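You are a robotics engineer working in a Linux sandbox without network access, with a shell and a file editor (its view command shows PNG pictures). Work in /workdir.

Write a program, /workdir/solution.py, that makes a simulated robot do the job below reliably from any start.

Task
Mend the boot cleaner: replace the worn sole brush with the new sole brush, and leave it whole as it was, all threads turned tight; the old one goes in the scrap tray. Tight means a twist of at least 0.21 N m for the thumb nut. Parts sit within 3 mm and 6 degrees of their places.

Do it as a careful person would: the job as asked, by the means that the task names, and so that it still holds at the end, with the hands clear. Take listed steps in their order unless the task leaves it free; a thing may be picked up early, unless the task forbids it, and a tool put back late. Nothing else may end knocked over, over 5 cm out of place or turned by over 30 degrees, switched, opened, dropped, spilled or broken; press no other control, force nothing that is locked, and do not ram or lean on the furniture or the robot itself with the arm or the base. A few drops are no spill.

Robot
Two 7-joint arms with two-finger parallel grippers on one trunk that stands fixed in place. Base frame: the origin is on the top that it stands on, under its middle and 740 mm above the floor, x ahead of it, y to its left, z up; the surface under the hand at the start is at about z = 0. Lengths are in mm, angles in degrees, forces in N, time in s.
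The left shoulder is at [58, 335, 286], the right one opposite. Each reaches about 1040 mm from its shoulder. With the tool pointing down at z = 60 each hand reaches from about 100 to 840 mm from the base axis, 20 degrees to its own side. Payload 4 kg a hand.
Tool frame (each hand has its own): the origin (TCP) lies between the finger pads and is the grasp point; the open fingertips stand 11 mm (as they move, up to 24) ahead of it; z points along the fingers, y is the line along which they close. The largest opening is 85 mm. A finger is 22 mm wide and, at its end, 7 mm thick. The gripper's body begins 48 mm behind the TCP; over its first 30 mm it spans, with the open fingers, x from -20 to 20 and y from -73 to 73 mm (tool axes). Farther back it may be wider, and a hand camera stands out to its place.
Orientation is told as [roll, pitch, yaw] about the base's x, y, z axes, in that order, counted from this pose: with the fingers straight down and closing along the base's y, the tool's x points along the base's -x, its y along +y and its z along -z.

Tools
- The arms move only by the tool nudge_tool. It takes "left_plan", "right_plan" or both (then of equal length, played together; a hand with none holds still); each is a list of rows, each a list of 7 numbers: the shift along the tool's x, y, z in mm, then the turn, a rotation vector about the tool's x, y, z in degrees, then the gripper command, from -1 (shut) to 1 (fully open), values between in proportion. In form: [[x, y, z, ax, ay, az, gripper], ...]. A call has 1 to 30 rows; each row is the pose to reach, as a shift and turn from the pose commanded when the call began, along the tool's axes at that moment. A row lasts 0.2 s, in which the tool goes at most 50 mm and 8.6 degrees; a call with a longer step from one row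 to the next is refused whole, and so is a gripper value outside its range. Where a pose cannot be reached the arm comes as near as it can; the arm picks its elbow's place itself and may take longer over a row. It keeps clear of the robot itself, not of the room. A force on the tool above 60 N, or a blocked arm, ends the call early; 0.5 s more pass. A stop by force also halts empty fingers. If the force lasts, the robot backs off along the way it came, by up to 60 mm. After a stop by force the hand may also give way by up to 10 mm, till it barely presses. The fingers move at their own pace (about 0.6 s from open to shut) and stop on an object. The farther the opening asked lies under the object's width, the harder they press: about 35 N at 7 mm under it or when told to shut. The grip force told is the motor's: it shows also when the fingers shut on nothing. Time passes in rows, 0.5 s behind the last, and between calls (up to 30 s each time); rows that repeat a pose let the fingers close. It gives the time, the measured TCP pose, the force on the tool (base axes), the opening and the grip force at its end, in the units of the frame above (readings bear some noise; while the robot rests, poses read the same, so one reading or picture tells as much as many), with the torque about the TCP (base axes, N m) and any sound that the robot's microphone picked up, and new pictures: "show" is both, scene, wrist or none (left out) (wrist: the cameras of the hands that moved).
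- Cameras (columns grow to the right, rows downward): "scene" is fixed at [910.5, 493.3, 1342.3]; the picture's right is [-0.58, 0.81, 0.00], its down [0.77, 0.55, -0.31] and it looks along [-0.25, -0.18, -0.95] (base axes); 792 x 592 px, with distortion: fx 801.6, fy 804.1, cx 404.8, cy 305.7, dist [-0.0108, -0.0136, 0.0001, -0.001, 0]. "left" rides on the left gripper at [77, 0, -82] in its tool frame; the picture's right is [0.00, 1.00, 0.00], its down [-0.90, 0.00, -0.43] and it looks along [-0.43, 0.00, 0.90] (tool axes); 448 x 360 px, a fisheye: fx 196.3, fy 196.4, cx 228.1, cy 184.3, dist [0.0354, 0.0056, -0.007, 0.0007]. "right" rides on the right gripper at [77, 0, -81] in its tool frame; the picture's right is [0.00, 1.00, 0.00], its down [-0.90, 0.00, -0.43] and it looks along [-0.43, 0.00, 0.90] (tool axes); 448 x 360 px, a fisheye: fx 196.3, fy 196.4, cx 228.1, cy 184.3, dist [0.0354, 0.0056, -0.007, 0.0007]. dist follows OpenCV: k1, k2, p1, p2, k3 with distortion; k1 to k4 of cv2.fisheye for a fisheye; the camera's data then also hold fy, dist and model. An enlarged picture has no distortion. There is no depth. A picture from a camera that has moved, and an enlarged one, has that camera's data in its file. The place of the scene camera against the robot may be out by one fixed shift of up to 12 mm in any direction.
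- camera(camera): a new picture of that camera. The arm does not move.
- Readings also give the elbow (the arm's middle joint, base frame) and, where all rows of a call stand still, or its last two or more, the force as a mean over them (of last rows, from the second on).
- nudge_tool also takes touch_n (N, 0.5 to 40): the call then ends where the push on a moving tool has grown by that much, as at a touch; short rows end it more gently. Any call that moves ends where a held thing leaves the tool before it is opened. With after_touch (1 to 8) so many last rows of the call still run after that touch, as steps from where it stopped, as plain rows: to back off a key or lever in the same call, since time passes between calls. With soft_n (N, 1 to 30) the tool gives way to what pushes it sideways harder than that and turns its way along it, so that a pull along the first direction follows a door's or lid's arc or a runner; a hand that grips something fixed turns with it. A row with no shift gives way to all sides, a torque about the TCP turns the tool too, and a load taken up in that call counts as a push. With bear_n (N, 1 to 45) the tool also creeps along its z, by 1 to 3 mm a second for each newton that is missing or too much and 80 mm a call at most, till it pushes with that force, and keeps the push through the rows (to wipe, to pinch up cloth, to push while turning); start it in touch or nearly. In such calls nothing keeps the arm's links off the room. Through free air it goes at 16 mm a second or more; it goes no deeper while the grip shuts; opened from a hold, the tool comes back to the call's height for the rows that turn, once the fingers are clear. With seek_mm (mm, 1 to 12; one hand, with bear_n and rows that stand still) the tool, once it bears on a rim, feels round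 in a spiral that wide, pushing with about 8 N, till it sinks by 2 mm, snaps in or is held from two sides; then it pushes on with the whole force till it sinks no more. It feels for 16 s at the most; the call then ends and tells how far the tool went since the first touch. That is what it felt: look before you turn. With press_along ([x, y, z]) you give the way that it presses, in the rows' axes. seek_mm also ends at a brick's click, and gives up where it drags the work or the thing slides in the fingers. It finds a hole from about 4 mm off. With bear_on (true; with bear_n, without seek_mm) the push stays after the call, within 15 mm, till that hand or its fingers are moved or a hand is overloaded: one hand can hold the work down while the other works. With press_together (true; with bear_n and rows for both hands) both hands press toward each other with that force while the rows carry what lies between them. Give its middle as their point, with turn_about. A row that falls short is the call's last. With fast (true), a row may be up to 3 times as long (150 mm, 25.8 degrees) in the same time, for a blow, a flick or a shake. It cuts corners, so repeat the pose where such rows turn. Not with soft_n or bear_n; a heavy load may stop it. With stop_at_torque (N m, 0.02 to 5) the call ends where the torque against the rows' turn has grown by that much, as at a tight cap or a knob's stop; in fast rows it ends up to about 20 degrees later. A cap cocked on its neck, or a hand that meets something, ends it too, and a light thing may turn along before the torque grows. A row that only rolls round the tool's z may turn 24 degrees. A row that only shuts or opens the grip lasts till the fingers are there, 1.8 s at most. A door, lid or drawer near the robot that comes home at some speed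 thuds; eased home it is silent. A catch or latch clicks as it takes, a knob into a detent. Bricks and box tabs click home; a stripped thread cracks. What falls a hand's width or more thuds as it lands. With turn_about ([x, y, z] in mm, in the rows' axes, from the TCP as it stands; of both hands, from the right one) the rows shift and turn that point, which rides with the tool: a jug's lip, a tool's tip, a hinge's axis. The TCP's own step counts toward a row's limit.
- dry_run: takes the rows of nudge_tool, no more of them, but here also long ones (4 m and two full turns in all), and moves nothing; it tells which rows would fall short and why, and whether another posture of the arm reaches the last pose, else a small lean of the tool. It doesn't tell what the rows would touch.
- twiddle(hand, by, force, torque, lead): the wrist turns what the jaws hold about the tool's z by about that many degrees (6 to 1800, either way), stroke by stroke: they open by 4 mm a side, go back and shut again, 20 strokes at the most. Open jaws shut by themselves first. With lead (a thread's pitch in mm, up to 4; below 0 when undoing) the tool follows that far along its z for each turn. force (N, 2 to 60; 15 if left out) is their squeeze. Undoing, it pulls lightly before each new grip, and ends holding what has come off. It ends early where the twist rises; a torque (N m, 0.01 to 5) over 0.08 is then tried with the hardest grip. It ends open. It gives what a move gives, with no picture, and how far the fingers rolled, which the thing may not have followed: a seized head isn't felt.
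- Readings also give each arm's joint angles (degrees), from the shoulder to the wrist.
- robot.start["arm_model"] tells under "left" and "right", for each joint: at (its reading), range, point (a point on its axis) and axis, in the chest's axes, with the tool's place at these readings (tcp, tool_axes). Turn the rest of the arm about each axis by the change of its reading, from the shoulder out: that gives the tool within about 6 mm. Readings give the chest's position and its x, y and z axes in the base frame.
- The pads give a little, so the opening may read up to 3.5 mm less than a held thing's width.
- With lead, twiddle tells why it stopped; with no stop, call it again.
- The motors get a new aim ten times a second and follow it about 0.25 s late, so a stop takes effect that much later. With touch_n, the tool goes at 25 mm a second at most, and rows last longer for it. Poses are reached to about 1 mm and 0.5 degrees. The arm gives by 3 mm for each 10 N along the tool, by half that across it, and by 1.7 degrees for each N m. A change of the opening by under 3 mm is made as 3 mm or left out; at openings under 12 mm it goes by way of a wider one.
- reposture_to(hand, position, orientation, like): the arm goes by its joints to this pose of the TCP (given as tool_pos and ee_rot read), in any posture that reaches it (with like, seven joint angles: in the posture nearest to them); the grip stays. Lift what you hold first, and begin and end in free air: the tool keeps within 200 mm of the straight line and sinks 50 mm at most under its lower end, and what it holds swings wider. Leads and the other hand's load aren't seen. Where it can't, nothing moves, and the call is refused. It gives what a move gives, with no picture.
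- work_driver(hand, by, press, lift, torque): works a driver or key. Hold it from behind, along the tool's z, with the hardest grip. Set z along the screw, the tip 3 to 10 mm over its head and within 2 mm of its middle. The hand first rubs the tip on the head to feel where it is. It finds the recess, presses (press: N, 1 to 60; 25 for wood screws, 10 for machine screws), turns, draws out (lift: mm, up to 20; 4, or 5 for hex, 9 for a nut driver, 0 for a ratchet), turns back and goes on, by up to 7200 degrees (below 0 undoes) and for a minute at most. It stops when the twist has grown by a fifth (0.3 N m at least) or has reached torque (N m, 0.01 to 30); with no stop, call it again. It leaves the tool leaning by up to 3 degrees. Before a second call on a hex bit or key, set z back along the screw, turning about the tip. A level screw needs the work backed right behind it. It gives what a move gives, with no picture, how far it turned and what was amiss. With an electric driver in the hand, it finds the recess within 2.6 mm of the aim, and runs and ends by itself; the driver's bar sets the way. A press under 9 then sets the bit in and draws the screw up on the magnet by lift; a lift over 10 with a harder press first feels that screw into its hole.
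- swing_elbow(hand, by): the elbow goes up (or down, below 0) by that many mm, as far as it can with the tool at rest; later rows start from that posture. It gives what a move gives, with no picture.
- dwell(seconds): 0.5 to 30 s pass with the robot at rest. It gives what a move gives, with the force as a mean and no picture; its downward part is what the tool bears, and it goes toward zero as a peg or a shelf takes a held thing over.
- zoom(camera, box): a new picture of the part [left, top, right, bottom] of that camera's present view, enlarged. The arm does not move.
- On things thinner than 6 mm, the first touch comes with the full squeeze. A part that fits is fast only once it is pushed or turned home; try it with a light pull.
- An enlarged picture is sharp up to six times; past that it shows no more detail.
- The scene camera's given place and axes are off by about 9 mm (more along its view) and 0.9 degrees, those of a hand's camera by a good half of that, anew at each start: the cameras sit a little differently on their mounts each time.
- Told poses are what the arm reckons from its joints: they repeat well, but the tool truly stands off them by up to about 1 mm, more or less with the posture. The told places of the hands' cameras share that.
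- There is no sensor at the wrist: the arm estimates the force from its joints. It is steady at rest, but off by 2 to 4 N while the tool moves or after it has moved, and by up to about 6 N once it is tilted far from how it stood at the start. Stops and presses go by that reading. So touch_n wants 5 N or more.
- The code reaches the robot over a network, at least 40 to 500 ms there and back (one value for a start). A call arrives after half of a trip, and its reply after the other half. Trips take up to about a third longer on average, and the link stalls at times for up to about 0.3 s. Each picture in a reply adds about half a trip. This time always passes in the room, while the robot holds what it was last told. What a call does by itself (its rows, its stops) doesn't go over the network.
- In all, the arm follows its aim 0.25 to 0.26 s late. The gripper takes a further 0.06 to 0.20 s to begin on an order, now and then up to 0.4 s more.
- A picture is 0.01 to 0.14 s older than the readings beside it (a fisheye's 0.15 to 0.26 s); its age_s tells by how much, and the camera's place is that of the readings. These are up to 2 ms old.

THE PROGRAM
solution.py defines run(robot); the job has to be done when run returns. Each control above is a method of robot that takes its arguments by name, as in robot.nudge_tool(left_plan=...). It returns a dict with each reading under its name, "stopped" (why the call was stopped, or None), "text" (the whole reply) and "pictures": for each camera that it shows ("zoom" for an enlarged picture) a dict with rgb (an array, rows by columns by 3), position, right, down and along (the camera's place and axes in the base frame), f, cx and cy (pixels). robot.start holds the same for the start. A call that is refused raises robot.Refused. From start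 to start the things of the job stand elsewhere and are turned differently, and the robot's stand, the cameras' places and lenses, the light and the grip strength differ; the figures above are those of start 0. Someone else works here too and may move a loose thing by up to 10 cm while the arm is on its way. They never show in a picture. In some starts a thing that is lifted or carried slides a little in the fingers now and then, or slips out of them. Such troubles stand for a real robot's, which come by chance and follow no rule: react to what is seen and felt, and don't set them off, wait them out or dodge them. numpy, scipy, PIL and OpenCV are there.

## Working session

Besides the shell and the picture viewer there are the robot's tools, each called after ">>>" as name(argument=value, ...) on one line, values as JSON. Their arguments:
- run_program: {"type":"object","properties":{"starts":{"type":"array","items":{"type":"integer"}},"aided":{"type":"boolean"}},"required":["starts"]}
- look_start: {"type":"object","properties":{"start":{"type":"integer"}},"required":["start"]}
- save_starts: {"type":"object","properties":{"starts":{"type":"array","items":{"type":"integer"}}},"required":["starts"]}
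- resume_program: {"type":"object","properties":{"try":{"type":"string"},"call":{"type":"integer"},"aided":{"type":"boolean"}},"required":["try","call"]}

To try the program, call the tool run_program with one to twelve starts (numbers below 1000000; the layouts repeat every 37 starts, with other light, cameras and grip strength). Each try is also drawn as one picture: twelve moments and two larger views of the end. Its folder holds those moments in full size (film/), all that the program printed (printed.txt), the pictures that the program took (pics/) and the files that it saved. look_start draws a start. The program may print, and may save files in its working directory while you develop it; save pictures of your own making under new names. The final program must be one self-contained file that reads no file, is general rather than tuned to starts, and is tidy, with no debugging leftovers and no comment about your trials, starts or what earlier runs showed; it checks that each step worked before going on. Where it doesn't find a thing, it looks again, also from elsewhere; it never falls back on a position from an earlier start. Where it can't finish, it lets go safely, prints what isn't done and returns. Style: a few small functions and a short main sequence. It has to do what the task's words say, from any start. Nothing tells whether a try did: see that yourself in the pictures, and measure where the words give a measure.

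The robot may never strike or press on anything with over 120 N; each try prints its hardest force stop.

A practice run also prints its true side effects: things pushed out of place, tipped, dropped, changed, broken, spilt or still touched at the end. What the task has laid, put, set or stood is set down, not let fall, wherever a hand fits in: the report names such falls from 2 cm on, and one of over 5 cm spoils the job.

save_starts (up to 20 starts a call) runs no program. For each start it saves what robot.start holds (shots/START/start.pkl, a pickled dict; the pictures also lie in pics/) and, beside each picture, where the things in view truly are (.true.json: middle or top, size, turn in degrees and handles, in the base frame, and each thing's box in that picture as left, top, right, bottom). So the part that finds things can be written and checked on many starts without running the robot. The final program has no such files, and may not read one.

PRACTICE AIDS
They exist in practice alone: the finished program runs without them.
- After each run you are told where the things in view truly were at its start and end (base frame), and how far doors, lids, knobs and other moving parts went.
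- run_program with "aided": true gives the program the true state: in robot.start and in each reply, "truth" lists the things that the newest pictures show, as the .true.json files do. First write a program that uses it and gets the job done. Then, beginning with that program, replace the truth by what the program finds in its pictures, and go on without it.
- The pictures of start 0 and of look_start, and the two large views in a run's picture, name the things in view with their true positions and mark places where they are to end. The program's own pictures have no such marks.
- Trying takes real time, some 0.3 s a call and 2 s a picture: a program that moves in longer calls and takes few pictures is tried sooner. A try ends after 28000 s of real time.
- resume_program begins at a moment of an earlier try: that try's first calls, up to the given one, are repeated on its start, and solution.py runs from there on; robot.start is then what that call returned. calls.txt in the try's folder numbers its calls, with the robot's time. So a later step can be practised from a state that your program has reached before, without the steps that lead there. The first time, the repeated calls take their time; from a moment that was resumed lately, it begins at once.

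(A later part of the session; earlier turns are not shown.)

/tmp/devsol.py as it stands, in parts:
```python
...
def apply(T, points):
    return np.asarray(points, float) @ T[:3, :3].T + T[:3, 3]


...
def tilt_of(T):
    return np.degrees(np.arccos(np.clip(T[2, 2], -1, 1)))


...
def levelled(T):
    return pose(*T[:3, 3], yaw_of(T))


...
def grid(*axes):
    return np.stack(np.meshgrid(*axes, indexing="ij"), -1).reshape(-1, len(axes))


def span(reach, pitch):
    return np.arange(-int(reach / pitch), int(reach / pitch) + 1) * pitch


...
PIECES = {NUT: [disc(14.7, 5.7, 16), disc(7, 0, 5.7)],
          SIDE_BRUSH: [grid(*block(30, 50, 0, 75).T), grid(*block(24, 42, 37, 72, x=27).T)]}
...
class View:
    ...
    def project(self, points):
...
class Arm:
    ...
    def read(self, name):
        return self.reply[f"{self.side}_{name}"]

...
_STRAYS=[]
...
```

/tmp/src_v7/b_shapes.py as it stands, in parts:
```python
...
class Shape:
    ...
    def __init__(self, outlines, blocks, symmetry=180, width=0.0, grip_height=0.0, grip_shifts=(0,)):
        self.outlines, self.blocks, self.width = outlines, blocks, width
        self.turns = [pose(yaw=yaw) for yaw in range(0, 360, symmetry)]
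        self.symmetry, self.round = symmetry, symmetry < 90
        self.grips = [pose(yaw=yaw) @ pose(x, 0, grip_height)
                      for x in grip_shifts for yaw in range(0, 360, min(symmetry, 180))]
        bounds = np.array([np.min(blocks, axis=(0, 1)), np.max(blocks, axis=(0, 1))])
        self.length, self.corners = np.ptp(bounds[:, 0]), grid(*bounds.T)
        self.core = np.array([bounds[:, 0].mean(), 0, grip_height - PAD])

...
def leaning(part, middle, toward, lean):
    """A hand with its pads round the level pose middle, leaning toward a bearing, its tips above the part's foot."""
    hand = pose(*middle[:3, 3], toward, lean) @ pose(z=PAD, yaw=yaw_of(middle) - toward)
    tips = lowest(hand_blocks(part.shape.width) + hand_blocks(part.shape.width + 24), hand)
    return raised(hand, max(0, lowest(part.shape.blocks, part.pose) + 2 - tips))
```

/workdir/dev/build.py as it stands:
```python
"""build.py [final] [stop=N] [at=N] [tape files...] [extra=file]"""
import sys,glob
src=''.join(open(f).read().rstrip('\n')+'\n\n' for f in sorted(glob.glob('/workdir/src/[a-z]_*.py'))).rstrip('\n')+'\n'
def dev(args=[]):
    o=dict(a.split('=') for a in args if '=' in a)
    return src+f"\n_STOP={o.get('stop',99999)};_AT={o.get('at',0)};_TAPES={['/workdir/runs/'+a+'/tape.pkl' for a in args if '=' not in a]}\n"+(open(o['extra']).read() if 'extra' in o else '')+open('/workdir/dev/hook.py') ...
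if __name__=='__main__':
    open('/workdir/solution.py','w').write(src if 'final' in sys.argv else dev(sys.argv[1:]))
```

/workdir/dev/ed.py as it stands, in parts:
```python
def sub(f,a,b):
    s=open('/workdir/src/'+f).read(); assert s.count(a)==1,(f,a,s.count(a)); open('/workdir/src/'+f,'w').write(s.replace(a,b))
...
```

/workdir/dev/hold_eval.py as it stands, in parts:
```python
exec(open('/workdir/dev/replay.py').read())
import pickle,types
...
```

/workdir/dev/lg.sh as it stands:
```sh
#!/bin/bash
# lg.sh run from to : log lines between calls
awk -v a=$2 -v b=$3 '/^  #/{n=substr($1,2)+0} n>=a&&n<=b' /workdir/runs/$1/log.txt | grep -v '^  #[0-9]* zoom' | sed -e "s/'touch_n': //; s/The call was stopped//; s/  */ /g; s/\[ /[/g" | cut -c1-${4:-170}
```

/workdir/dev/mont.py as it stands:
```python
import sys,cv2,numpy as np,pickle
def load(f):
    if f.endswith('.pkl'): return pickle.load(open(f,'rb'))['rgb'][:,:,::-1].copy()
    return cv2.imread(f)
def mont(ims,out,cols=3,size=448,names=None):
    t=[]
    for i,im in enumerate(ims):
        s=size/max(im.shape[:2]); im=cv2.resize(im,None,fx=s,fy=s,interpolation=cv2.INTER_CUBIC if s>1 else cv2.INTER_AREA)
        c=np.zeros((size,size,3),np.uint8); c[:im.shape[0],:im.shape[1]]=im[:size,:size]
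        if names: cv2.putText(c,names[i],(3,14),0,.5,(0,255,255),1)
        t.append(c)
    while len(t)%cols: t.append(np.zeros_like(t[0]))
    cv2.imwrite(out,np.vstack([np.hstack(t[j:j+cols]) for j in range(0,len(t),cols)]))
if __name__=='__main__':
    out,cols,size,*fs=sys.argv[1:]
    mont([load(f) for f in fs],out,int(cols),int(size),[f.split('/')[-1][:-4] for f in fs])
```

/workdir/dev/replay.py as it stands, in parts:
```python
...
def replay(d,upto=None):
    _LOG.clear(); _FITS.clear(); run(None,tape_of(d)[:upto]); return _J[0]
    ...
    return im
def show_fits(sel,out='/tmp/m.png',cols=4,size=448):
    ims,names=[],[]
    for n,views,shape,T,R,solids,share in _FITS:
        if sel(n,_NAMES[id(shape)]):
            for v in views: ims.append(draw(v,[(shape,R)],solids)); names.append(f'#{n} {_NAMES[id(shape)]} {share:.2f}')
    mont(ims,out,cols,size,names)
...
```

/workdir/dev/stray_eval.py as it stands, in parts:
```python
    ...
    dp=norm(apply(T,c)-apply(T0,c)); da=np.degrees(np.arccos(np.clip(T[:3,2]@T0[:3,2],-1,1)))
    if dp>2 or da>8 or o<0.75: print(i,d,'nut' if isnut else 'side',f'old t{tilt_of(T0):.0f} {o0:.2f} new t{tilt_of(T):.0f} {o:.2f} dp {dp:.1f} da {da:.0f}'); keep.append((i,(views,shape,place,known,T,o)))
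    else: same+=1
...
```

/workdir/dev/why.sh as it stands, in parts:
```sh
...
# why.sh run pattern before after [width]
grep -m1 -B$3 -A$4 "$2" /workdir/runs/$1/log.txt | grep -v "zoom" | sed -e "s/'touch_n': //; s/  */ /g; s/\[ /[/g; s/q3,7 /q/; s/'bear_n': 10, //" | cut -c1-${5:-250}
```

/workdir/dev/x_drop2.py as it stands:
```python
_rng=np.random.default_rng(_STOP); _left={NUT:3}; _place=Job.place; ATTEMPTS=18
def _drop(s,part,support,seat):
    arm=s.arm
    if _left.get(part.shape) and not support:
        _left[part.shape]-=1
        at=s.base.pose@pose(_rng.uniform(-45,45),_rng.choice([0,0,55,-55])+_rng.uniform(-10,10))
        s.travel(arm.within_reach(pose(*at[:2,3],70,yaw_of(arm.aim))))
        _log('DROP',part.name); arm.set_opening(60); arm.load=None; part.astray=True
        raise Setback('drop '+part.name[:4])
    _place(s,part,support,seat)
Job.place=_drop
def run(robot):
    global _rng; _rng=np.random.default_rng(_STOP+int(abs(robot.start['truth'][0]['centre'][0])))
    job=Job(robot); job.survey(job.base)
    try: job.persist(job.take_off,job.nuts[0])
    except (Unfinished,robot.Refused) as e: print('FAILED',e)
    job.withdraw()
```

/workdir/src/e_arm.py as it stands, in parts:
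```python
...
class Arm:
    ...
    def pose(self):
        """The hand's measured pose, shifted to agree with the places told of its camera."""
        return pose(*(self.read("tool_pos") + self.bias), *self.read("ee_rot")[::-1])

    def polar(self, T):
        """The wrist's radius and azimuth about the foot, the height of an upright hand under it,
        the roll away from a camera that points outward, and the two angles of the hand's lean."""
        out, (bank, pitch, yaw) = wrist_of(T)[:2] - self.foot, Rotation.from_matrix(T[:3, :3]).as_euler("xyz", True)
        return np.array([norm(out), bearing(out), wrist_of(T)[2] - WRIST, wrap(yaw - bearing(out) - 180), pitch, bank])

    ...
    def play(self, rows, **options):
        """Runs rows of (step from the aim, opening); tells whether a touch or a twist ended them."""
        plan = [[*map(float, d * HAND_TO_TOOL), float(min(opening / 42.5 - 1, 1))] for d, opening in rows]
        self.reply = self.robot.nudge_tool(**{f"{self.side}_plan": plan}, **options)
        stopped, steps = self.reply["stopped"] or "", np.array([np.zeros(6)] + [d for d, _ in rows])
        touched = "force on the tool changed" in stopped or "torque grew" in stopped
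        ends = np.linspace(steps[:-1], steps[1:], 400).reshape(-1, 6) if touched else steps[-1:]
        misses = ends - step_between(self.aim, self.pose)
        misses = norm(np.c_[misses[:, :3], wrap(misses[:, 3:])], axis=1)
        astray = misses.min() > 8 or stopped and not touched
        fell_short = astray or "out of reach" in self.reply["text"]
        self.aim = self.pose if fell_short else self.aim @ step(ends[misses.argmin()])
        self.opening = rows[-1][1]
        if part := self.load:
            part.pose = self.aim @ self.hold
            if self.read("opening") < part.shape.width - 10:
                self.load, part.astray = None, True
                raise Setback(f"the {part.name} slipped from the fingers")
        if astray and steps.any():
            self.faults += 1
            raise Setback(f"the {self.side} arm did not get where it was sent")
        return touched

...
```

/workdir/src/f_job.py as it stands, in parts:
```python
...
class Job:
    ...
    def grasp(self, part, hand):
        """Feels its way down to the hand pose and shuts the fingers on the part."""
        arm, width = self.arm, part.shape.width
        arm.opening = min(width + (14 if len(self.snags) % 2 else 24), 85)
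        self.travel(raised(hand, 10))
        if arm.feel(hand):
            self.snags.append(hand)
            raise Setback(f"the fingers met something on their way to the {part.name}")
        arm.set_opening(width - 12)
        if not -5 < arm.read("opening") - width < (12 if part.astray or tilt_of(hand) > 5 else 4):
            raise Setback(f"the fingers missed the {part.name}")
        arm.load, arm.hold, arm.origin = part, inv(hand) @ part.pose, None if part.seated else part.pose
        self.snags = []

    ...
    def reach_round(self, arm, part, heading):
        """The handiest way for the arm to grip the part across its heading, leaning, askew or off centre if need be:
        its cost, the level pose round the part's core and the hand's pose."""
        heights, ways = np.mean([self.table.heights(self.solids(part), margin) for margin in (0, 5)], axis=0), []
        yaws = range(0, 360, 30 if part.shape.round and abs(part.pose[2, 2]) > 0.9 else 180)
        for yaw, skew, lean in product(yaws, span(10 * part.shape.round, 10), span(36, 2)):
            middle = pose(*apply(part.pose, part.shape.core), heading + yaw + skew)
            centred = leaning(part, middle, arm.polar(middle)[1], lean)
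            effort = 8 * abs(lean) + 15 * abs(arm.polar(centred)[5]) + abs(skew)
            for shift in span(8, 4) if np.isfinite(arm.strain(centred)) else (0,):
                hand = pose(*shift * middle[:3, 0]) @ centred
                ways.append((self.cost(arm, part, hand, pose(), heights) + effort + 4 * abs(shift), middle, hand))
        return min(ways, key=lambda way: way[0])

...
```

>>> run_program(starts=[33,3,30,5], aided=true)

```text
start 33: the program ran to its end; ended at 313 s after 114 calls; force stops 0; side effects: bs nut1 on the floor; picture: runs/033_start33/film.png
truly, at the start (base frame, mm): boot cleaner base middle [227.0, -8.0, 62.0], turned 56.0 degrees; keeper frame middle [227.0, -8.0, 42.0], turned 56.0 degrees; new sole brush middle [283.0, 314.0, 20.0], turned -45.0 degrees; side brush middle [177.0, -81.0, 71.0], turned 56.0 degrees; side brush middle [276.0, 66.0, 71.0], turned -124.0 degrees; thumb nut middle [171.0, -91.0, 117.0], turned 56.0 degrees; thumb nut middle [282.0, 76.0, 117.0], turned 56.0 degrees; worn sole brush middle [227.0, -8.0, 34.0], turned 56.0 degrees; scrap top [325.0, -330.0, 4.0], turned 90.0 degrees; scrap tray middle [325.0, -330.0, 15.0], turned 90.0 degrees
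truly, at the end (base frame, mm): boot cleaner base middle [227.0, -8.0, 62.0], turned 56.0 degrees; keeper frame middle [227.0, -8.0, 42.0], turned 56.0 degrees; new sole brush middle [283.0, 314.0, 20.0], turned -45.0 degrees; side brush middle [177.0, -81.0, 71.0], turned 56.0 degrees; side brush middle [276.0, 66.0, 72.0], turned -124.0 degrees; thumb nut middle [171.0, -91.0, 117.0], turned 56.0 degrees; thumb nut middle [383.0, -125.0, -725.0], turned 176.0 degrees; worn sole brush middle [227.0, -8.0, 34.0], turned 56.0 degrees; scrap top [325.0, -332.0, 4.0], turned 90.0 degrees
>> drop thum; trying again
>> drop thum; trying again
>> FAILED the thumb nut is not to be found
calls 114 time 313.3 cpu 21

start 3: the program ran to its end; ended at 411 s after 156 calls; force stops 0; side effects: none; picture: runs/033_start3/film.png
truly, at the start (base frame, mm): boot cleaner base middle [481.0, 171.0, 62.0], turned -135.0 degrees; keeper frame middle [481.0, 171.0, 42.0], turned -135.0 degrees; new sole brush middle [236.0, 179.0, 20.0], turned 113.0 degrees; side brush middle [543.0, 234.0, 71.0], turned -135.0 degrees; side brush middle [419.0, 109.0, 71.0], turned 45.0 degrees; thumb nut middle [551.0, 243.0, 117.0], turned -135.0 degrees; thumb nut middle [411.0, 100.0, 117.0], turned -135.0 degrees; worn sole brush middle [481.0, 171.0, 34.0], turned -135.0 degrees; scrap top [780.0, 275.0, 4.0], turned 180.0 degrees; leaflet middle [413.0, -180.0, 133.0], turned 163.0 degrees
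truly, at the end (base frame, mm): boot cleaner base middle [481.0, 172.0, 62.0], turned -135.0 degrees; keeper frame middle [481.0, 172.0, 42.0], turned -135.0 degrees; new sole brush middle [236.0, 179.0, 20.0], turned 113.0 degrees; side brush middle [543.0, 234.0, 72.0], turned -135.0 degrees; side brush middle [419.0, 109.0, 71.0], turned 45.0 degrees; thumb nut middle [751.0, 149.0, 8.0], turned -172.0 degrees; thumb nut middle [411.0, 100.0, 117.0], turned -135.0 degrees; worn sole brush middle [481.0, 172.0, 34.0], turned -135.0 degrees; scrap top [780.0, 275.0, 4.0], turned 180.0 degrees; scrap tray middle [780.0, 275.0, 15.0], turned 180.0 degrees
>> drop thum; trying again
>> drop thum; trying again
>> drop thum; trying again
calls 156 time 410.5 cpu 25

start 30: the program ran to its end; ended at 761 s after 286 calls; force stops 0; side effects: none; picture: runs/033_start30/film.png
truly, at the start (base frame, mm): boot cleaner base middle [401.0, 211.0, 62.0], turned -168.0 degrees; keeper frame middle [401.0, 211.0, 42.0], turned -168.0 degrees; new sole brush middle [148.0, 170.0, 20.0], turned 144.0 degrees; side brush middle [487.0, 230.0, 71.0], turned -168.0 degrees; side brush middle [315.0, 192.0, 71.0], turned 12.0 degrees; thumb nut middle [499.0, 233.0, 117.0], turned -168.0 degrees; thumb nut middle [303.0, 190.0, 117.0], turned -168.0 degrees; worn sole brush middle [401.0, 211.0, 34.0], turned -168.0 degrees; scrap top [780.0, 275.0, 4.0], turned 180.0 degrees; leaflet middle [353.0, -186.0, 133.0], turned 170.0 degrees
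truly, at the end (base frame, mm): boot cleaner base middle [401.0, 211.0, 62.0], turned -168.0 degrees; keeper frame middle [401.0, 211.0, 42.0], turned -167.0 degrees; new sole brush middle [148.0, 170.0, 20.0], turned 144.0 degrees; side brush middle [487.0, 231.0, 72.0], turned -167.0 degrees; side brush middle [315.0, 192.0, 71.0], turned 13.0 degrees; thumb nut middle [399.0, 271.0, 29.0], turned -74.0 degrees; thumb nut middle [303.0, 190.0, 117.0], turned -167.0 degrees; worn sole brush middle [401.0, 211.0, 34.0], turned -168.0 degrees; scrap top [780.0, 275.0, 4.0], turned 180.0 degrees
>> drop thum; trying again
>> drop thum; trying again
>> the fingers met something on their way to the thumb nut; trying again
>> the fingers missed the thumb nut; trying again
>> the fingers met something on their way to the thumb nut; trying again
>> the fingers met something on their way to the thumb nut; trying again
>> the fingers met something on their way to the thumb nut; trying again
>> the fingers met something on their way to the thumb nut; trying again
>> the fingers met something on their way to the thumb nut; trying again
>> the fingers met something on their way to the thumb nut; trying again
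>> the fingers met something on their way to the thumb nut; trying again
>> the fingers met something on their way to the thumb nut; trying again
>> the fingers met something on their way to the thumb nut; trying again
>> the fingers met something on their way to the thumb nut; trying again
>> the fingers met something on their way to the thumb nut; trying again
>> the fingers met something on their way to the thumb nut; trying again
>> the fingers met something on their way to the thumb nut; trying again
>> FAILED the thumb nut could not be brought to its place
calls 286 time 761.0 cpu 60

start 5: the program ran to its end; ended at 436 s after 165 calls; force stops 0; side effects: none; picture: runs/033_start5/film.png
truly, at the start (base frame, mm): boot cleaner base middle [447.0, 126.0, 62.0], turned -152.0 degrees; keeper frame middle [447.0, 126.0, 42.0], turned -152.0 degrees; new sole brush middle [210.0, 260.0, 20.0], turned 123.0 degrees; side brush middle [525.0, 167.0, 71.0], turned -152.0 degrees; side brush middle [369.0, 85.0, 71.0], turned 28.0 degrees; thumb nut middle [536.0, 172.0, 117.0], turned -152.0 degrees; thumb nut middle [359.0, 79.0, 117.0], turned -152.0 degrees; worn sole brush middle [447.0, 126.0, 34.0], turned -152.0 degrees; scrap top [780.0, 275.0, 4.0], turned 180.0 degrees; leaflet middle [440.0, -264.0, 133.0], turned 167.0 degrees
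truly, at the end (base frame, mm): boot cleaner base middle [447.0, 126.0, 62.0], turned -152.0 degrees; keeper frame middle [447.0, 126.0, 42.0], turned -152.0 degrees; new sole brush middle [210.0, 260.0, 20.0], turned 123.0 degrees; side brush middle [525.0, 167.0, 72.0], turned -152.0 degrees; side brush middle [369.0, 85.0, 71.0], turned 28.0 degrees; thumb nut middle [611.0, 252.0, 8.0], turned -116.0 degrees; thumb nut middle [359.0, 79.0, 117.0], turned -152.0 degrees; worn sole brush middle [447.0, 126.0, 34.0], turned -152.0 degrees; scrap top [780.0, 275.0, 4.0], turned 180.0 degrees; scrap tray middle [780.0, 275.0, 15.0], turned 180.0 degrees
>> drop thum; trying again
>> drop thum; trying again
>> drop thum; trying again
calls 165 time 436.4 cpu 32
```

```bash
cd /workdir; for s in 30; do echo == $s; grep -E 'rest |DROP|missed|fetch|turn_up|fit#.*NUT|STOP. touch' runs/033_start$s/log.txt | awk '/DROP/{c++} c>=2' | sed -e "s/'touch_n': //; s/  */ /g; s/\[ /[/g" | cut -c1-150 | head -36; done; cat > /tmp/a.py <<'E'
exec(open('/workdir/dev/replay.py').read())
replay('033_start30',150)
ims,names=[],[]
best={}
for i,(views,shape,place,solids,T,o) in enumerate(_STRAYS):
    if id(views) not in best or o>best[id(views)][-1]: best[id(views)]=_STRAYS[i]
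for (views,shape,place,solids,T,o) in list(best.values())[1:4]:
    for v in views:
        im=v.lens['rgb'][:,:,::-1].copy()
        for b in PIECES[shape]: cv2.polylines(im,[cv2.convexHull(np.int32(v.project(apply(T,b))))],True,(255,0,255),1)
        ims.append(im); names.append(f't{tilt_of(T):.0f} {o:.2f}')
mont(ims,'/tmp/m.png',3,380,names)
E
python3 /tmp/a.py >/dev/null
```

```text
== 30
DROP thumb nut
 rest [396.8 275.9 25.5] tilt 108 yaw -61 xz -1.0 overlap 0.60 | true [([398.0, 276.0, 29.0], 90, -103.0)]
 rest [399.1 275.3 28.7] tilt 90 yaw 165 xz -1.0 overlap 0.89 | true [([398.0, 276.0, 29.0], 90, -103.0)]
turn_up thumb nut
fetch thumb nut
 #105 r 2 {6.0} t300.6 p[385.5 279.9 71. ] r[-3.8 0.1 156. ] F[-0.5 -1.5 1.7] Tz0.01 o54.5/0.6 q3,7 35,-71 ['STOP2 touch']
 rest [395.3 275.8 27.2] tilt 94 yaw -101 xz -1.0 overlap 0.67 | true [([398.0, 276.0, 29.0], 90, -103.0)]
 rest [397.9 275.9 28.7] tilt 90 yaw 170 xz -1.0 overlap 0.93 | true [([398.0, 276.0, 29.0], 90, -103.0)]
turn_up thumb nut
fetch thumb nut
>> the fingers missed the thumb nut; trying again
 rest [397.5 272. 24.7] tilt 98 yaw -129 xz -1.0 overlap 0.55 | true [([399.0, 271.0, 29.0], 90, -74.0)]
 rest [399.9 270.6 28.7] tilt 90 yaw -172 xz -1.0 overlap 0.94 | true [([399.0, 271.0, 29.0], 90, -74.0)]
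turn_up thumb nut
fetch thumb nut
 #135 l 2 {6.0} t377.4 p[394.1 268.9 76.2] r[-0.2 0.2 -164. ] F[0.3 1.7 2.4] Tz-0.09 o43.5/0.1 q3,7 8,-19 ['STOP1 touch']
 rest [396. 270.5 24.7] tilt 109 yaw -111 xz -0.9 overlap 0.58 | true [([399.0, 271.0, 29.0], 90, -74.0)]
 rest [399.9 270.6 28.7] tilt 90 yaw -153 xz -1.0 overlap 0.93 | true [([399.0, 271.0, 29.0], 90, -74.0)]
turn_up thumb nut
fetch thumb nut
 #147 l 2 {6.0} t408.5 p[394.4 271.4 74.1] r[0.1 -0.2 -174.5] F[-0.1 0.4 2.3] Tz0.0 o54.0/0.0 q3,7 12,-3 ['STOP2 touch']
 rest [395.7 270.2 25.9] tilt 109 yaw -102 xz -0.9 overlap 0.58 | true [([399.0, 271.0, 29.0], 90, -74.0)]
 rest [400.1 270.6 28.7] tilt 90 yaw -169 xz -1.0 overlap 0.92 | true [([399.0, 271.0, 29.0], 90, -74.0)]
turn_up thumb nut
fetch thumb nut
 #159 l 2 {6.0} t438.2 p[393.7 270. 76.1] r[-0.3 -0.1 -154.6] F[0.6 1.1 1.1] Tz0.1 o43.5/0.1 q3,7 25,-13 ['STOP1 touch']
 rest [396.5 270.3 25.2] tilt 111 yaw -128 xz -0.9 overlap 0.59 | true [([399.0, 271.0, 29.0], 90, -74.0)]
 rest [399.8 270.4 28.7] tilt 90 yaw -169 xz -1.0 overlap 0.91 | true [([399.0, 271.0, 29.0], 90, -74.0)]
turn_up thumb nut
fetch thumb nut
 #172 l 2 {6.0} t470.8 p[397.9 270.1 67.7] r[-0.1 -0.1 -165.5] F[-0.6 -0.9 2.1] Tz-0.09 o54.0/0.7 q3,7 13,-11 ['STOP2 touch']
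 rest [395.7 269.7 24.9] tilt 114 yaw -85 xz -0.9 overlap 0.58 | true [([399.0, 271.0, 29.0], 90, -74.0)]
 rest [399.7 270.3 28.7] tilt 90 yaw -166 xz -1.0 overlap 0.92 | true [([399.0, 271.0, 29.0], 90, -74.0)]
turn_up thumb nut
fetch thumb nut
 #184 l 2 {6.0} t500.8 p[390. 269.5 76.1] r[-0.2 -0.1 -165.9] F[0.7 0.6 2. ] Tz-0.02 o44.0/0.1 q3,7 22,-4 ['STOP1 touch']Traceback (most recent call last):
  File "/tmp/a.py", line 12, in <module>
    mont(ims,'/tmp/m.png',3,380,names)
    ~~~~^^^^^^^^^^^^^^^^^^^^^^^^^^^^^^
  File "/workdir/dev/mont.py", line 13, in mont
    cv2.imwrite(out,np.vstack([np.hstack(t[j:j+cols]) for j in range(0,len(t),cols)]))
                    ~~~~~~~~~^^^^^^^^^^^^^^^^^^^^^^^^^^^^^^^^^^^^^^^^^^^^^^^^^^^^^^^^
    return _nx.concatenate(arrs, 0, dtype=dtype, casting=casting)
           ~~~~~~~~~~~~~~~^^^^^^^^^^^^^^^^^^^^^^^^^^^^^^^^^^^^^^^
ValueError: need at least one array to concatenate
```

View /tmp/m.png

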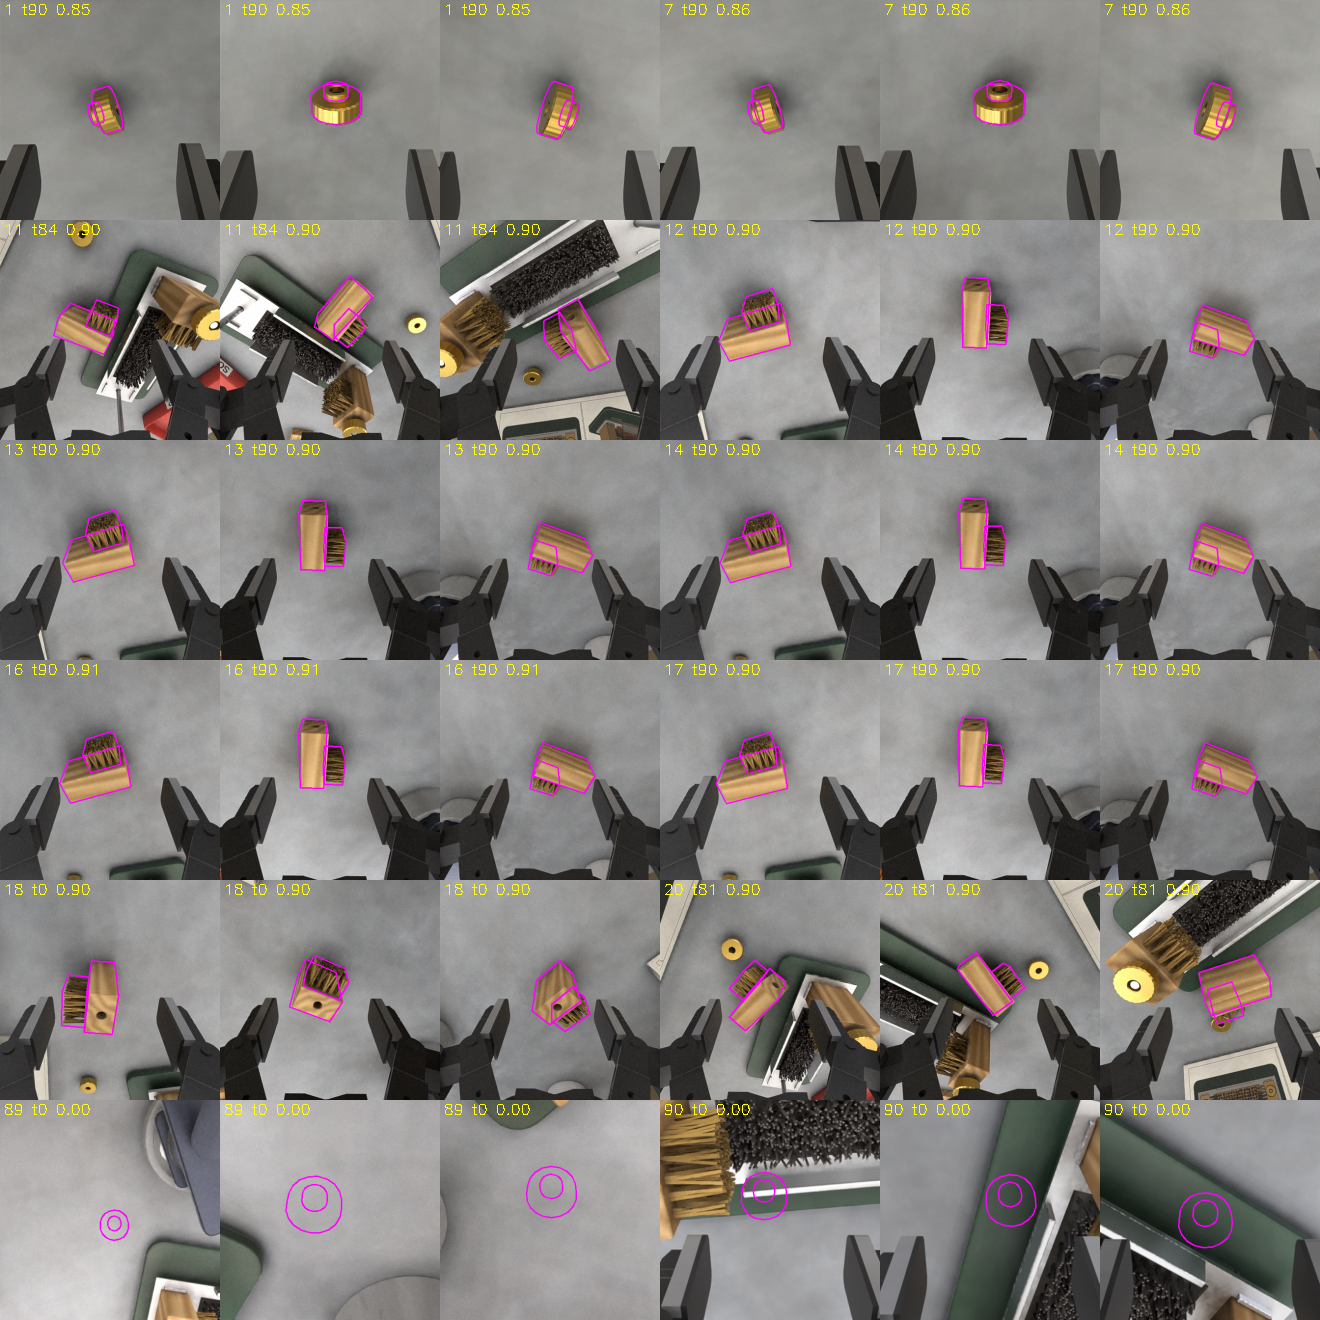

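```bash
cd /workdir; cat > /tmp/e.py <<'E'
exec(open('/workdir/dev/ed.py').read())
f='f_job.py'
sub(f,'''span(10 * part.shape.round, 10), span(36, 2)):
            middle = pose(*apply(part.pose, part.shape.core), heading + yaw + skew)
            centred = leaning(part, middle, arm.polar(middle)[1], lean)
''','''(0, -10, 10, 90) if part.shape.round else (0,), span(36, 2)):
            middle = pose(*apply(part.pose, part.shape.core), heading + yaw)
            centred = leaning(part, middle @ pose(yaw=skew), arm.polar(middle)[1], lean)
''')
sub(f,'hand = pose(*shift * middle[:3, 0]) @ centred','hand = pose(*shift * levelled(centred)[:3, 0]) @ centred')
sub(f,'''        arm, width = self.arm, part.shape.width
        arm.opening = min(width + (14''','''        arm, endwise = self.arm, abs(hand[:3, 1] @ part.pose[:3, 2]) > 0.7
        width = part.shape.height if endwise else part.shape.width
        arm.opening = min(width + (14''')
sub('b_shapes.py','self.length, self.corners = np.ptp(bounds[:, 0]), grid(*bounds.T)','(self.length, _, self.height), self.corners = np.ptp(bounds, axis=0), grid(*bounds.T)')
sub('e_arm.py','if self.read("opening") < part.shape.width - 10:','if self.read("opening") < self.opening + 2:')
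E
python3 /tmp/e.py; grep -n "opening" src/*.py | grep -v "^src/b_"
```

```text
src/c_vision.py:194:    yellow = seen & ndimage.binary_opening(ndimage.binary_closing(yellow, dab), dab)
src/d_table.py:58:                runs = ndimage.binary_opening(edge, np.ones((1, 20) if axis == 0 else (20, 1)))
src/d_table.py:62:        self.bare = maybe & ndimage.binary_opening((bare > foreign) | occupied, iterations=3)
src/d_table.py:65:        self.tall = maybe & ndimage.binary_opening((bare <= foreign) & (foreign > 0), iterations=5)
src/e_arm.py:29:        self.aim, self.opening, self.camera = self.pose, 85.0, inv(self.pose) @ View(self.lens).told
src/e_arm.py:83:        """Runs rows of (step from the aim, opening); tells whether a touch or a twist ended them."""
src/e_arm.py:84:        plan = [[*map(float, d * HAND_TO_TOOL), float(min(opening / 42.5 - 1, 1))] for d, opening in rows]
src/e_arm.py:94:        self.opening = rows[-1][1]
src/e_arm.py:97:            if self.read("opening") < self.opening + 2:
src/e_arm.py:112:        return any(self.play([(step_between(self.aim, T), self.opening) for T in rows[i:i + 21]], **options)
src/e_arm.py:121:        still = [[0, 0, 0, 0, 0, 0, self.opening / 42.5 - 1]] * 2
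src/e_arm.py:125:    def set_opening(self, opening):
src/e_arm.py:126:        self.play([(np.zeros(6), opening)])
src/e_arm.py:134:        self.set_opening(min(shape.width + 18, 85))
src/e_arm.py:190:        view.solids = [(self.aim, box) for box in hand_blocks(self.read("opening"))]
src/f_job.py:47:        bodies = [(hand_blocks(arm.opening) + [CAMERA], pose())]
src/f_job.py:288:        arm.opening = min(width + (14 if len(self.snags) % 2 else 24), 85)
src/f_job.py:293:        arm.set_opening(width - 12)
src/f_job.py:294:        if not -5 < arm.read("opening") - width < (12 if part.astray or tilt_of(hand) > 5 else 4):
src/f_job.py:302:        arm.opening = min(part.shape.width + 24, 85)
src/f_job.py:492:        arm.opening = NUT.width + 14
src/f_job.py:505:        if abs(arm.read("opening") - NUT.width) > 4:
src/f_job.py:508:            arm.set_opening(NUT.width + 14)
```

```bash
cd /workdir; dev/lg.sh 033_start30 126 134 110 | grep -v rest; sed -e "s/_STOP+int(abs(robot.start\['truth'\]\[0\]\['centre'\]\[0\]))/2402/" dev/x_drop2.py > /tmp/x3.py; cat >> /tmp/x3.py <<'E'
E
python3 dev/build.py stop=2001 at=96 033_start30 extra=/tmp/x3.py;  dev/lg.sh 033_start30 92 104 110 | grep -v rest
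```

```text
 #126 camera {'camera': 'left'}
 #127 l 21 t356.2 p[374.3 235.3 159.5] r[0.4 -0.1 59.9] F[-0.2 0.8 -0.2] Tz-0.03 o47.5/0.2 q3,7 21,112 
 #129 l 21 t361.3 p[433.5 263.7 158.3] r[0. -0.2 169.4] F[-0.8 -0.6 0.4] Tz0.16 o47.5/0.0 q3,7 47,25 
 #131 l 21 t366.5 p[387.5 309.6 159.6] r[0. 0. -80.6] F[-0.1 -1. -0.6] Tz0.06 o47.5/0.1 q3,7 81,-57 
 #132 l swing_elbow {'by': 200} t368.9 p[387.6 309.6 159.7] r[0. 0. -80.6] F[-0.7 -0.8 1.4] Tz-0.17 o47.5/0.0 
turn_up thumb nut
fetch thumb nut
 #134 l 18 t375.7 p[393.6 269.7 92. ] r[-0.3 0.2 -163.9] F[-0.5 0.6 0.7] Tz0.16 o43.5/0.1 q3,7 9,-20 
 #92 r 21 t273.5 p[351.4 197.2 379.4] r[-0.1 0.2 122.7] F[0. -1.6 0.7] Tz0.06 o85.2/0.0 q3,7 40,-111 
 #93 r 2 t274.6 p[351.7 196.9 379.7] r[-0.1 0.2 122.7] F[-0.1 -1.5 0.7] Tz0.06 o85.2/0.1 q3,7 40,-111 
 #95 r 11 t277.6 p[441. 236.6 219.2] r[0. -0.2 122.8] F[-0.2 -0.2 -0.4] Tz-0.08 o85.2/0.0 q3,7 40,-106 
 #97 r 21 t282.7 p[442.7 184.6 219.6] r[0.1 0. -122.1] F[-0.3 1.1 0.5] Tz-0.08 o85.2/0.0 q3,7 24,13 
 #98 r 1 t283.6 p[442.7 184.6 219.5] r[0.1 0. -122.1] F[-0.4 1.2 0.6] Tz-0.08 o85.2/0.1 q3,7 24,13 
 #100 r 21 t288.7 p[469.7 201.9 219.7] r[0.1 0.1 -7. ] F[-0.5 -0.8 -0.1] Tz0.04 o85.2/0.0 q3,7 7,122 
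 #101 r 1 t289.6 p[469.7 201.9 219.9] r[0.1 0.1 -7. ] F[-0.6 -0.8 -0.1] Tz0.04 o85.2/0.1 q3,7 7,122 
 fit#102 BASE [399.3 211.8 -6.2 12.9 0.2 0.3] share 1.00
 fit#102 BASE [401.4 210.3 -5.3 12.9 0.5 -0.2] share 0.99
 fit#102 BASE [400.4 211.7 -6.9 12.9 0. 0.9] share 1.00
 fit#102 BASE [399. 210. -7. 12.9 -0.3 0.2] share 1.00
 calib [3.73, 5.2, -4.87, 0.31, -0.75, 0.66] [400.3 211.5 0. 12. 0. 0. ] 0.16
 #103 r 21 t295.3 p[396.3 257.9 157.9] r[-2.6 0.1 -145.7] F[0.5 -1.7 0.8] Tz-0.07 o54.5/0.0 q3,7 27,-16 
 #104 r 13 t298.6 p[385.3 279.2 92.5] r[-4. 0.1 156. ] F[-0.6 -0.8 -0.5] Tz-0.09 o54.5/0.0 q3,7 36,-71 
```

```bash
cd /workdir; python3 dev/build.py stop=2001 at=102 033_start30 extra=/tmp/x3.py; sed -n 100,104p runs/033_start30/calls.txt
```

```text
100 288.7 s nudge_tool
101 289.6 s nudge_tool
102 289.8 s zoom
103 295.3 s nudge_tool
104 298.6 s nudge_tool
```

>>> resume_program(try="033_start30", call=102, aided=true)

```text
start 30: the program ran to its end; ended at 290 s after 0 calls; force stops 0; side effects: none; picture: runs/034_start30/film.png
truly, at the start (base frame, mm): boot cleaner base middle [401.0, 211.0, 62.0], turned -168.0 degrees; keeper frame middle [401.0, 211.0, 42.0], turned -168.0 degrees; new sole brush middle [148.0, 170.0, 20.0], turned 144.0 degrees; side brush middle [487.0, 230.0, 71.0], turned -168.0 degrees; side brush middle [315.0, 192.0, 71.0], turned 12.0 degrees; thumb nut middle [499.0, 233.0, 117.0], turned -168.0 degrees; thumb nut middle [303.0, 190.0, 117.0], turned -168.0 degrees; worn sole brush middle [401.0, 211.0, 34.0], turned -168.0 degrees; scrap top [780.0, 275.0, 4.0], turned 180.0 degrees; leaflet middle [353.0, -186.0, 133.0], turned 170.0 degrees
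truly, at the end (base frame, mm): boot cleaner base middle [401.0, 211.0, 62.0], turned -168.0 degrees; keeper frame middle [401.0, 211.0, 42.0], turned -168.0 degrees; new sole brush middle [148.0, 170.0, 20.0], turned 144.0 degrees; side brush middle [487.0, 230.0, 72.0], turned -168.0 degrees; side brush middle [315.0, 192.0, 71.0], turned 12.0 degrees; thumb nut middle [398.0, 276.0, 29.0], turned -103.0 degrees; thumb nut middle [303.0, 190.0, 117.0], turned -168.0 degrees; worn sole brush middle [401.0, 211.0, 34.0], turned -168.0 degrees; scrap top [780.0, 275.0, 4.0], turned 180.0 degrees; scrap tray middle [780.0, 275.0, 15.0], turned 180.0 degrees; leaflet middle [353.0, -186.0, 133.0], turned 170.0 degrees
```

```bash
cd /workdir; cat runs/034_start30/printed.txt; tail -12 runs/034_start30/log.txt | cut -c1-200
```

```text
    rest [399.1 275.3  28.7] tilt 90 yaw 165 xz -1.0 overlap 0.89 | true [([398.0, 276.0, 29.0], 90, -103.0)]
turn_up thumb nut
fetch thumb nut
  #89 l 10  t261.7 p[387.  314.1 340.5] r[  0.3  -0.2 -79.2] F[-0.3  0.4  0. ] Tz-0.1 o47.5/0.1 q3,7 40,-102 
>> the left arm did not get where it was sent; trying again
  #90 l 1  t266.6 p[389.3 330.  661. ] r[ -0.2  40.  179.7] F[ 2.4 -0.2  0.1] Tz0.1 o47.5/0.1 q3,7 17,-14 
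  #91 l 1 {'touch_n': 15} t268.6 p[388.9 330.5 660.6] r[ -0.2  39.9 179.7] F[ 1.2 -1.2  0.3] Tz0.18 o47.5/0.1 q3,7 17,-14 
recover thumb nut
track_down thumb nut
  #92 l 17  t273.5 p[388.9 330.2 660.6] r[ -0.2  39.9 179.7] F[ 1.4 -1.3  0.3] Tz0.17 o47.5/0.0 q3,7 17,-14 
TAPE MISMATCH 93 camera nudge_tool
calls 92 time 273.5 cpu 21
```

```bash
cd /workdir; python3 dev/build.py stop=2001 at=88 033_start30 extra=/tmp/x3.py; sed -n 86,90p runs/033_start30/calls.txt
```

```text
86 252.7 s zoom
87 257.6 s nudge_tool
88 257.8 s zoom
89 261.7 s nudge_tool
90 266.6 s nudge_tool
```

>>> resume_program(try="033_start30", call=88, aided=true)

```text
start 30: the program ran to its end; ended at 435 s after 67 calls; force stops 0; side effects: none; picture: runs/035_start30/film.png
truly, at the start (base frame, mm): boot cleaner base middle [401.0, 211.0, 62.0], turned -168.0 degrees; keeper frame middle [401.0, 211.0, 42.0], turned -168.0 degrees; new sole brush middle [148.0, 170.0, 20.0], turned 144.0 degrees; side brush middle [487.0, 230.0, 71.0], turned -168.0 degrees; side brush middle [315.0, 192.0, 71.0], turned 12.0 degrees; thumb nut middle [499.0, 233.0, 117.0], turned -168.0 degrees; thumb nut middle [303.0, 190.0, 117.0], turned -168.0 degrees; worn sole brush middle [401.0, 211.0, 34.0], turned -168.0 degrees; scrap top [780.0, 275.0, 4.0], turned 180.0 degrees; leaflet middle [353.0, -186.0, 133.0], turned 170.0 degrees
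truly, at the end (base frame, mm): boot cleaner base middle [401.0, 211.0, 62.0], turned -168.0 degrees; keeper frame middle [401.0, 211.0, 42.0], turned -168.0 degrees; new sole brush middle [148.0, 170.0, 20.0], turned 144.0 degrees; side brush middle [487.0, 230.0, 72.0], turned -168.0 degrees; side brush middle [315.0, 192.0, 71.0], turned 12.0 degrees; thumb nut middle [674.0, 71.0, 8.0], turned 156.0 degrees; thumb nut middle [303.0, 190.0, 117.0], turned -168.0 degrees; worn sole brush middle [401.0, 211.0, 34.0], turned -168.0 degrees; scrap top [780.0, 275.0, 4.0], turned 180.0 degrees; scrap tray middle [780.0, 275.0, 15.0], turned 180.0 degrees; leaflet middle [353.0, -186.0, 133.0], turned 170.0 degrees
>> the thumb nut slipped from the fingers; trying again
calls 155 time 434.4 cpu 24
```

```bash
cd /workdir; dev/lg.sh 035_start30 88 125 150 | grep -v '^ fit'; python3 dev/events.py runs/035_start30 | tail -8 | cut -c1-170
```

```text
 rest [396.8 275.9 25.5] tilt 108 yaw -61 xz -1.0 overlap 0.60 | true [([398.0, 276.0, 29.0], 90, -103.0)]
 rest [399.1 275.3 28.7] tilt 90 yaw 165 xz -1.0 overlap 0.89 | true [([398.0, 276.0, 29.0], 90, -103.0)]
turn_up thumb nut
fetch thumb nut
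 #89 l 10 t282.1 p[395.4 284.6 92. ] r[-0.1 0.1 -104. ] F[-0.7 0.6 0. ] Tz-0.05 o39.5/0.0 q3,7 27,-62 
 #90 l 2 {6.0} t284.7 p[395.5 284.9 43.2] r[-0.1 0.1 -104. ] F[-1.2 0.9 0.6] Tz0.04 o39.5/0.0 q3,7 21,-57 
 #91 l 1 t285.9 p[395.7 285. 43.3] r[-0.1 0.1 -104. ] F[-1.3 0.5 1. ] Tz-0.01 o16.0/38.6 q3,7 21,-57 
 #92 l 19 t290.4 p[566.5 352.9 42.3] r[0.3 0.1 -164.9] F[-0.3 0.4 -1.6] Tz0.06 o16.0/38.3 q3,7 10,-4 
 #93 l 21 {6.0} t293.5 p[567.4 352.9 29.3] r[0.3 0.1 -164.9] F[0.2 0.8 1.6] Tz0.04 o16.0/38.8 q3,7 9,-3 ['STOP12 touch']
 #94 l 1 t294.9 p[567.4 352.9 29.2] r[0.3 0.1 -164.9] F[-0.1 0.7 1.4] Tz0.04 o48.5/0.0 q3,7 9,-3 
 #95 l 1 {15} t296.8 p[567.1 353. 59.2] r[0.3 0.2 -164.9] F[-1.1 -1.2 -0.8] Tz-0.06 o48.5/0.0 q3,7 10,-4 
 #96 l 13 t300.0 p[557.3 358.7 68.3] r[-0.4 40. 104.9] F[0.7 -1.2 -1.2] Tz-0.22 o48.5/0.0 q3,7 -50,95 
 #97 l 7 t302.3 p[557. 359.2 65.5] r[-0.4 39.9 105. ] F[0.7 -1. -1.5] Tz-0.12 o54.5/0.1 q3,7 -49,95 
 #98 l swing_elbow {'by': 200} t304.9 p[557.2 359. 66. ] r[0.1 40. 104.9] F[0.4 -1.6 -2.1] Tz0.01 o54.5/0.1 q3,7 -9,133 ['left hand out of reach, appr
 #99 l 1 {6.0} t307.1 p[557.3 359.4 27.4] r[0.1 40. 104.9] F[1.3 -1. -1.9] Tz0.11 o54.5/0.1 q3,7 -10,136 
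 #100 l 1 t308.3 p[557.1 359. 27.2] r[0.1 40. 105. ] F[1.4 -1.1 -1.7] Tz0.13 o29.5/39.0 q3,7 -10,136 
 #101 l 12 t311.4 p[561.7 341.7 62.5] r[-0.2 -40.2 105. ] F[-0.1 0.2 -0.4] Tz0.05 o29.5/38.7 q3,7 39,63 
 #102 l 21 {6.0} t316.2 p[561.4 341.1 31.3] r[-0.1 -40. 104.9] F[0.1 0.9 0.4] Tz-0.1 o29.5/38.7 q3,7 37,62 
 #103 l 21 {6.0} t318.5 p[561.4 341.1 25.2] r[-0.1 -40. 104.9] F[-0.7 0.5 1.1] Tz-0.01 o29.5/39.0 q3,7 37,61 ['STOP8 touch']
 #104 l 1 t319.9 p[561.4 341.1 25.1] r[-0.1 -40. 104.9] F[-0.5 0.5 0.9] Tz-0.02 o48.5/0.0 q3,7 37,61 
 #105 l 1 {15} t321.8 p[561.6 341.5 55.2] r[-0.1 -40. 105. ] F[-1.5 2.8 0.8] Tz0.05 o48.5/0.1 q3,7 38,62 
recover thumb nut
track_down thumb nut
 #106 l 19 t326.3 p[559.4 349.3 339.9] r[-0.2 0.2 -178. ] F[-0.4 0.8 0. ] Tz-0.07 o48.5/0.1 q3,7 53,20 
 #107 camera {'camera': 'left'}
 #108 l 21 t331.7 p[547.8 312.3 145.5] r[0.1 0.1 72.5] F[0.4 -0.2 -0.1] Tz-0.13 o48.5/0.0 q3,7 21,118 
 #110 l 21 t336.8 p[598.1 351.3 145. ] r[0. 0. -177.7] F[-1.3 -0.9 0.2] Tz-0.18 o48.5/0.0 q3,7 49,28 
 #111 l swing_elbow {'by': 200} t338.9 p[598.2 351.5 144.7] r[0. 0. -177.7] F[0.7 -0.9 0. ] Tz0.04 o48.5/0.0 q3,7 15,9 ['left hand out of reach, appro
 #113 l 21 t344.0 p[544.4 386.8 145.2] r[-0.1 -0.2 -67.9] F[0.1 -0.1 -0.3] Tz-0.02 o48.5/0.0 q3,7 43,-80 
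 #114 l swing_elbow {'by': 200} t346.3 p[544.2 387.2 144.8] r[-0.1 -0.2 -67.9] F[0.8 -0.1 -0.7] Tz-0.08 o48.5/0.1 q3,7 3,-103 ['left hand out of reach
 rest [560. 349.4 8. ] tilt 0 yaw 3 xz 0.0 overlap 0.69 | true [([559.0, 350.0, 8.0], 0, 146.0)]
take_off thumb nut
move thumb nut
pick thumb nut
locate thumb nut
 #116 l 21 t352.3 p[558.9 349.4 97.1] r[0.2 0. -176.5] F[-0.6 0.7 0.6] Tz-0.02 o54.5/0.1 q3,7 -25,-18 
 #118 l 8 t354.8 p[559.6 349.1 51.2] r[0.2 0. -176.5] F[0.4 0.5 -1.6] Tz0.02 o54.5/0.1 q3,7 -23,-20 
 #119 l 1 {6.0} t356.4 p[558.8 348.8 26.6] r[0.2 0. -176.6] F[-0.8 0. -0.4] Tz0.09 o54.5/0.0 q3,7 -22,-21 
 #120 l 1 t357.5 p[559. 348.9 27. ] r[0.2 0. -176.5] F[-0.6 0. 0.1] Tz0.07 o29.5/38.8 q3,7 -22,-21 
 hold change [-0.4 0.9 0.9 0. 0. -0. ] now [-0.4 0.9 -26.1 -180. 0. 0. ]
 #122 l 5 {7} t359.6 p[559.6 349.4 34.9] r[0.3 0. -176.5] F[-0.8 0.7 -1.9] Tz-0.01 o29.5/38.7 q3,7 -22,-20 
 #123 l 1 {12} t360.5 p[559.2 349.7 42.1] r[0.2 0. -176.5] F[-0.2 0.1 -1. ] Tz0.05 o29.5/38.8 q3,7 -22,-20 
place thumb nut
 #124 l 21 t365.4 p[415.8 217.5 95.3] r[0.2 0. -176.6] F[0.5 1.2 -1.1] Tz0.12 o29.5/39.0 q3,7 -27,-42 
 #125 l 2 t366.5 p[415.9 217.6 95.7] r[0.2 0. -176.5] F[0.6 1.2 -1.2] Tz0.12 o29.5/38.8 q3,7 -27,-42 
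DROP thumb nut
035_start30 58 LOST thumb nut [404. 203.  78.   0.] [405. 203.  62.   0.] t 193.3 
035_start30 78 LOST thumb nut [426. 270.  75.   0.] [398. 276.  29.  90.] t 236.1 
035_start30 92 MOVED thumb nut [393. 277.  29.  90.] [559. 351.  28.  91.] t 290.4 
035_start30 93 MOVED thumb nut [559. 351.  28.  91.] [560. 351.  15.  91.] t 293.5 stopped in row 12 (left hand): the force on the tool changed by as much as was asked; t
035_start30 101 slide thumb nut [  1.   0. -15.  90.] [  1.  -0. -15.  10.] z 52 
035_start30 104 LOST thumb nut [558. 352.  14.  10.] [559. 350.   8.   0.] t 319.9 
035_start30 126 LOST thumb nut [416. 218.  77.   0.] [416. 218.  62.   0.] t 367.7 
```

```bash
cd /workdir; cp -r src /tmp/src_v8; python3 dev/build.py
```

```text
(no output)
```

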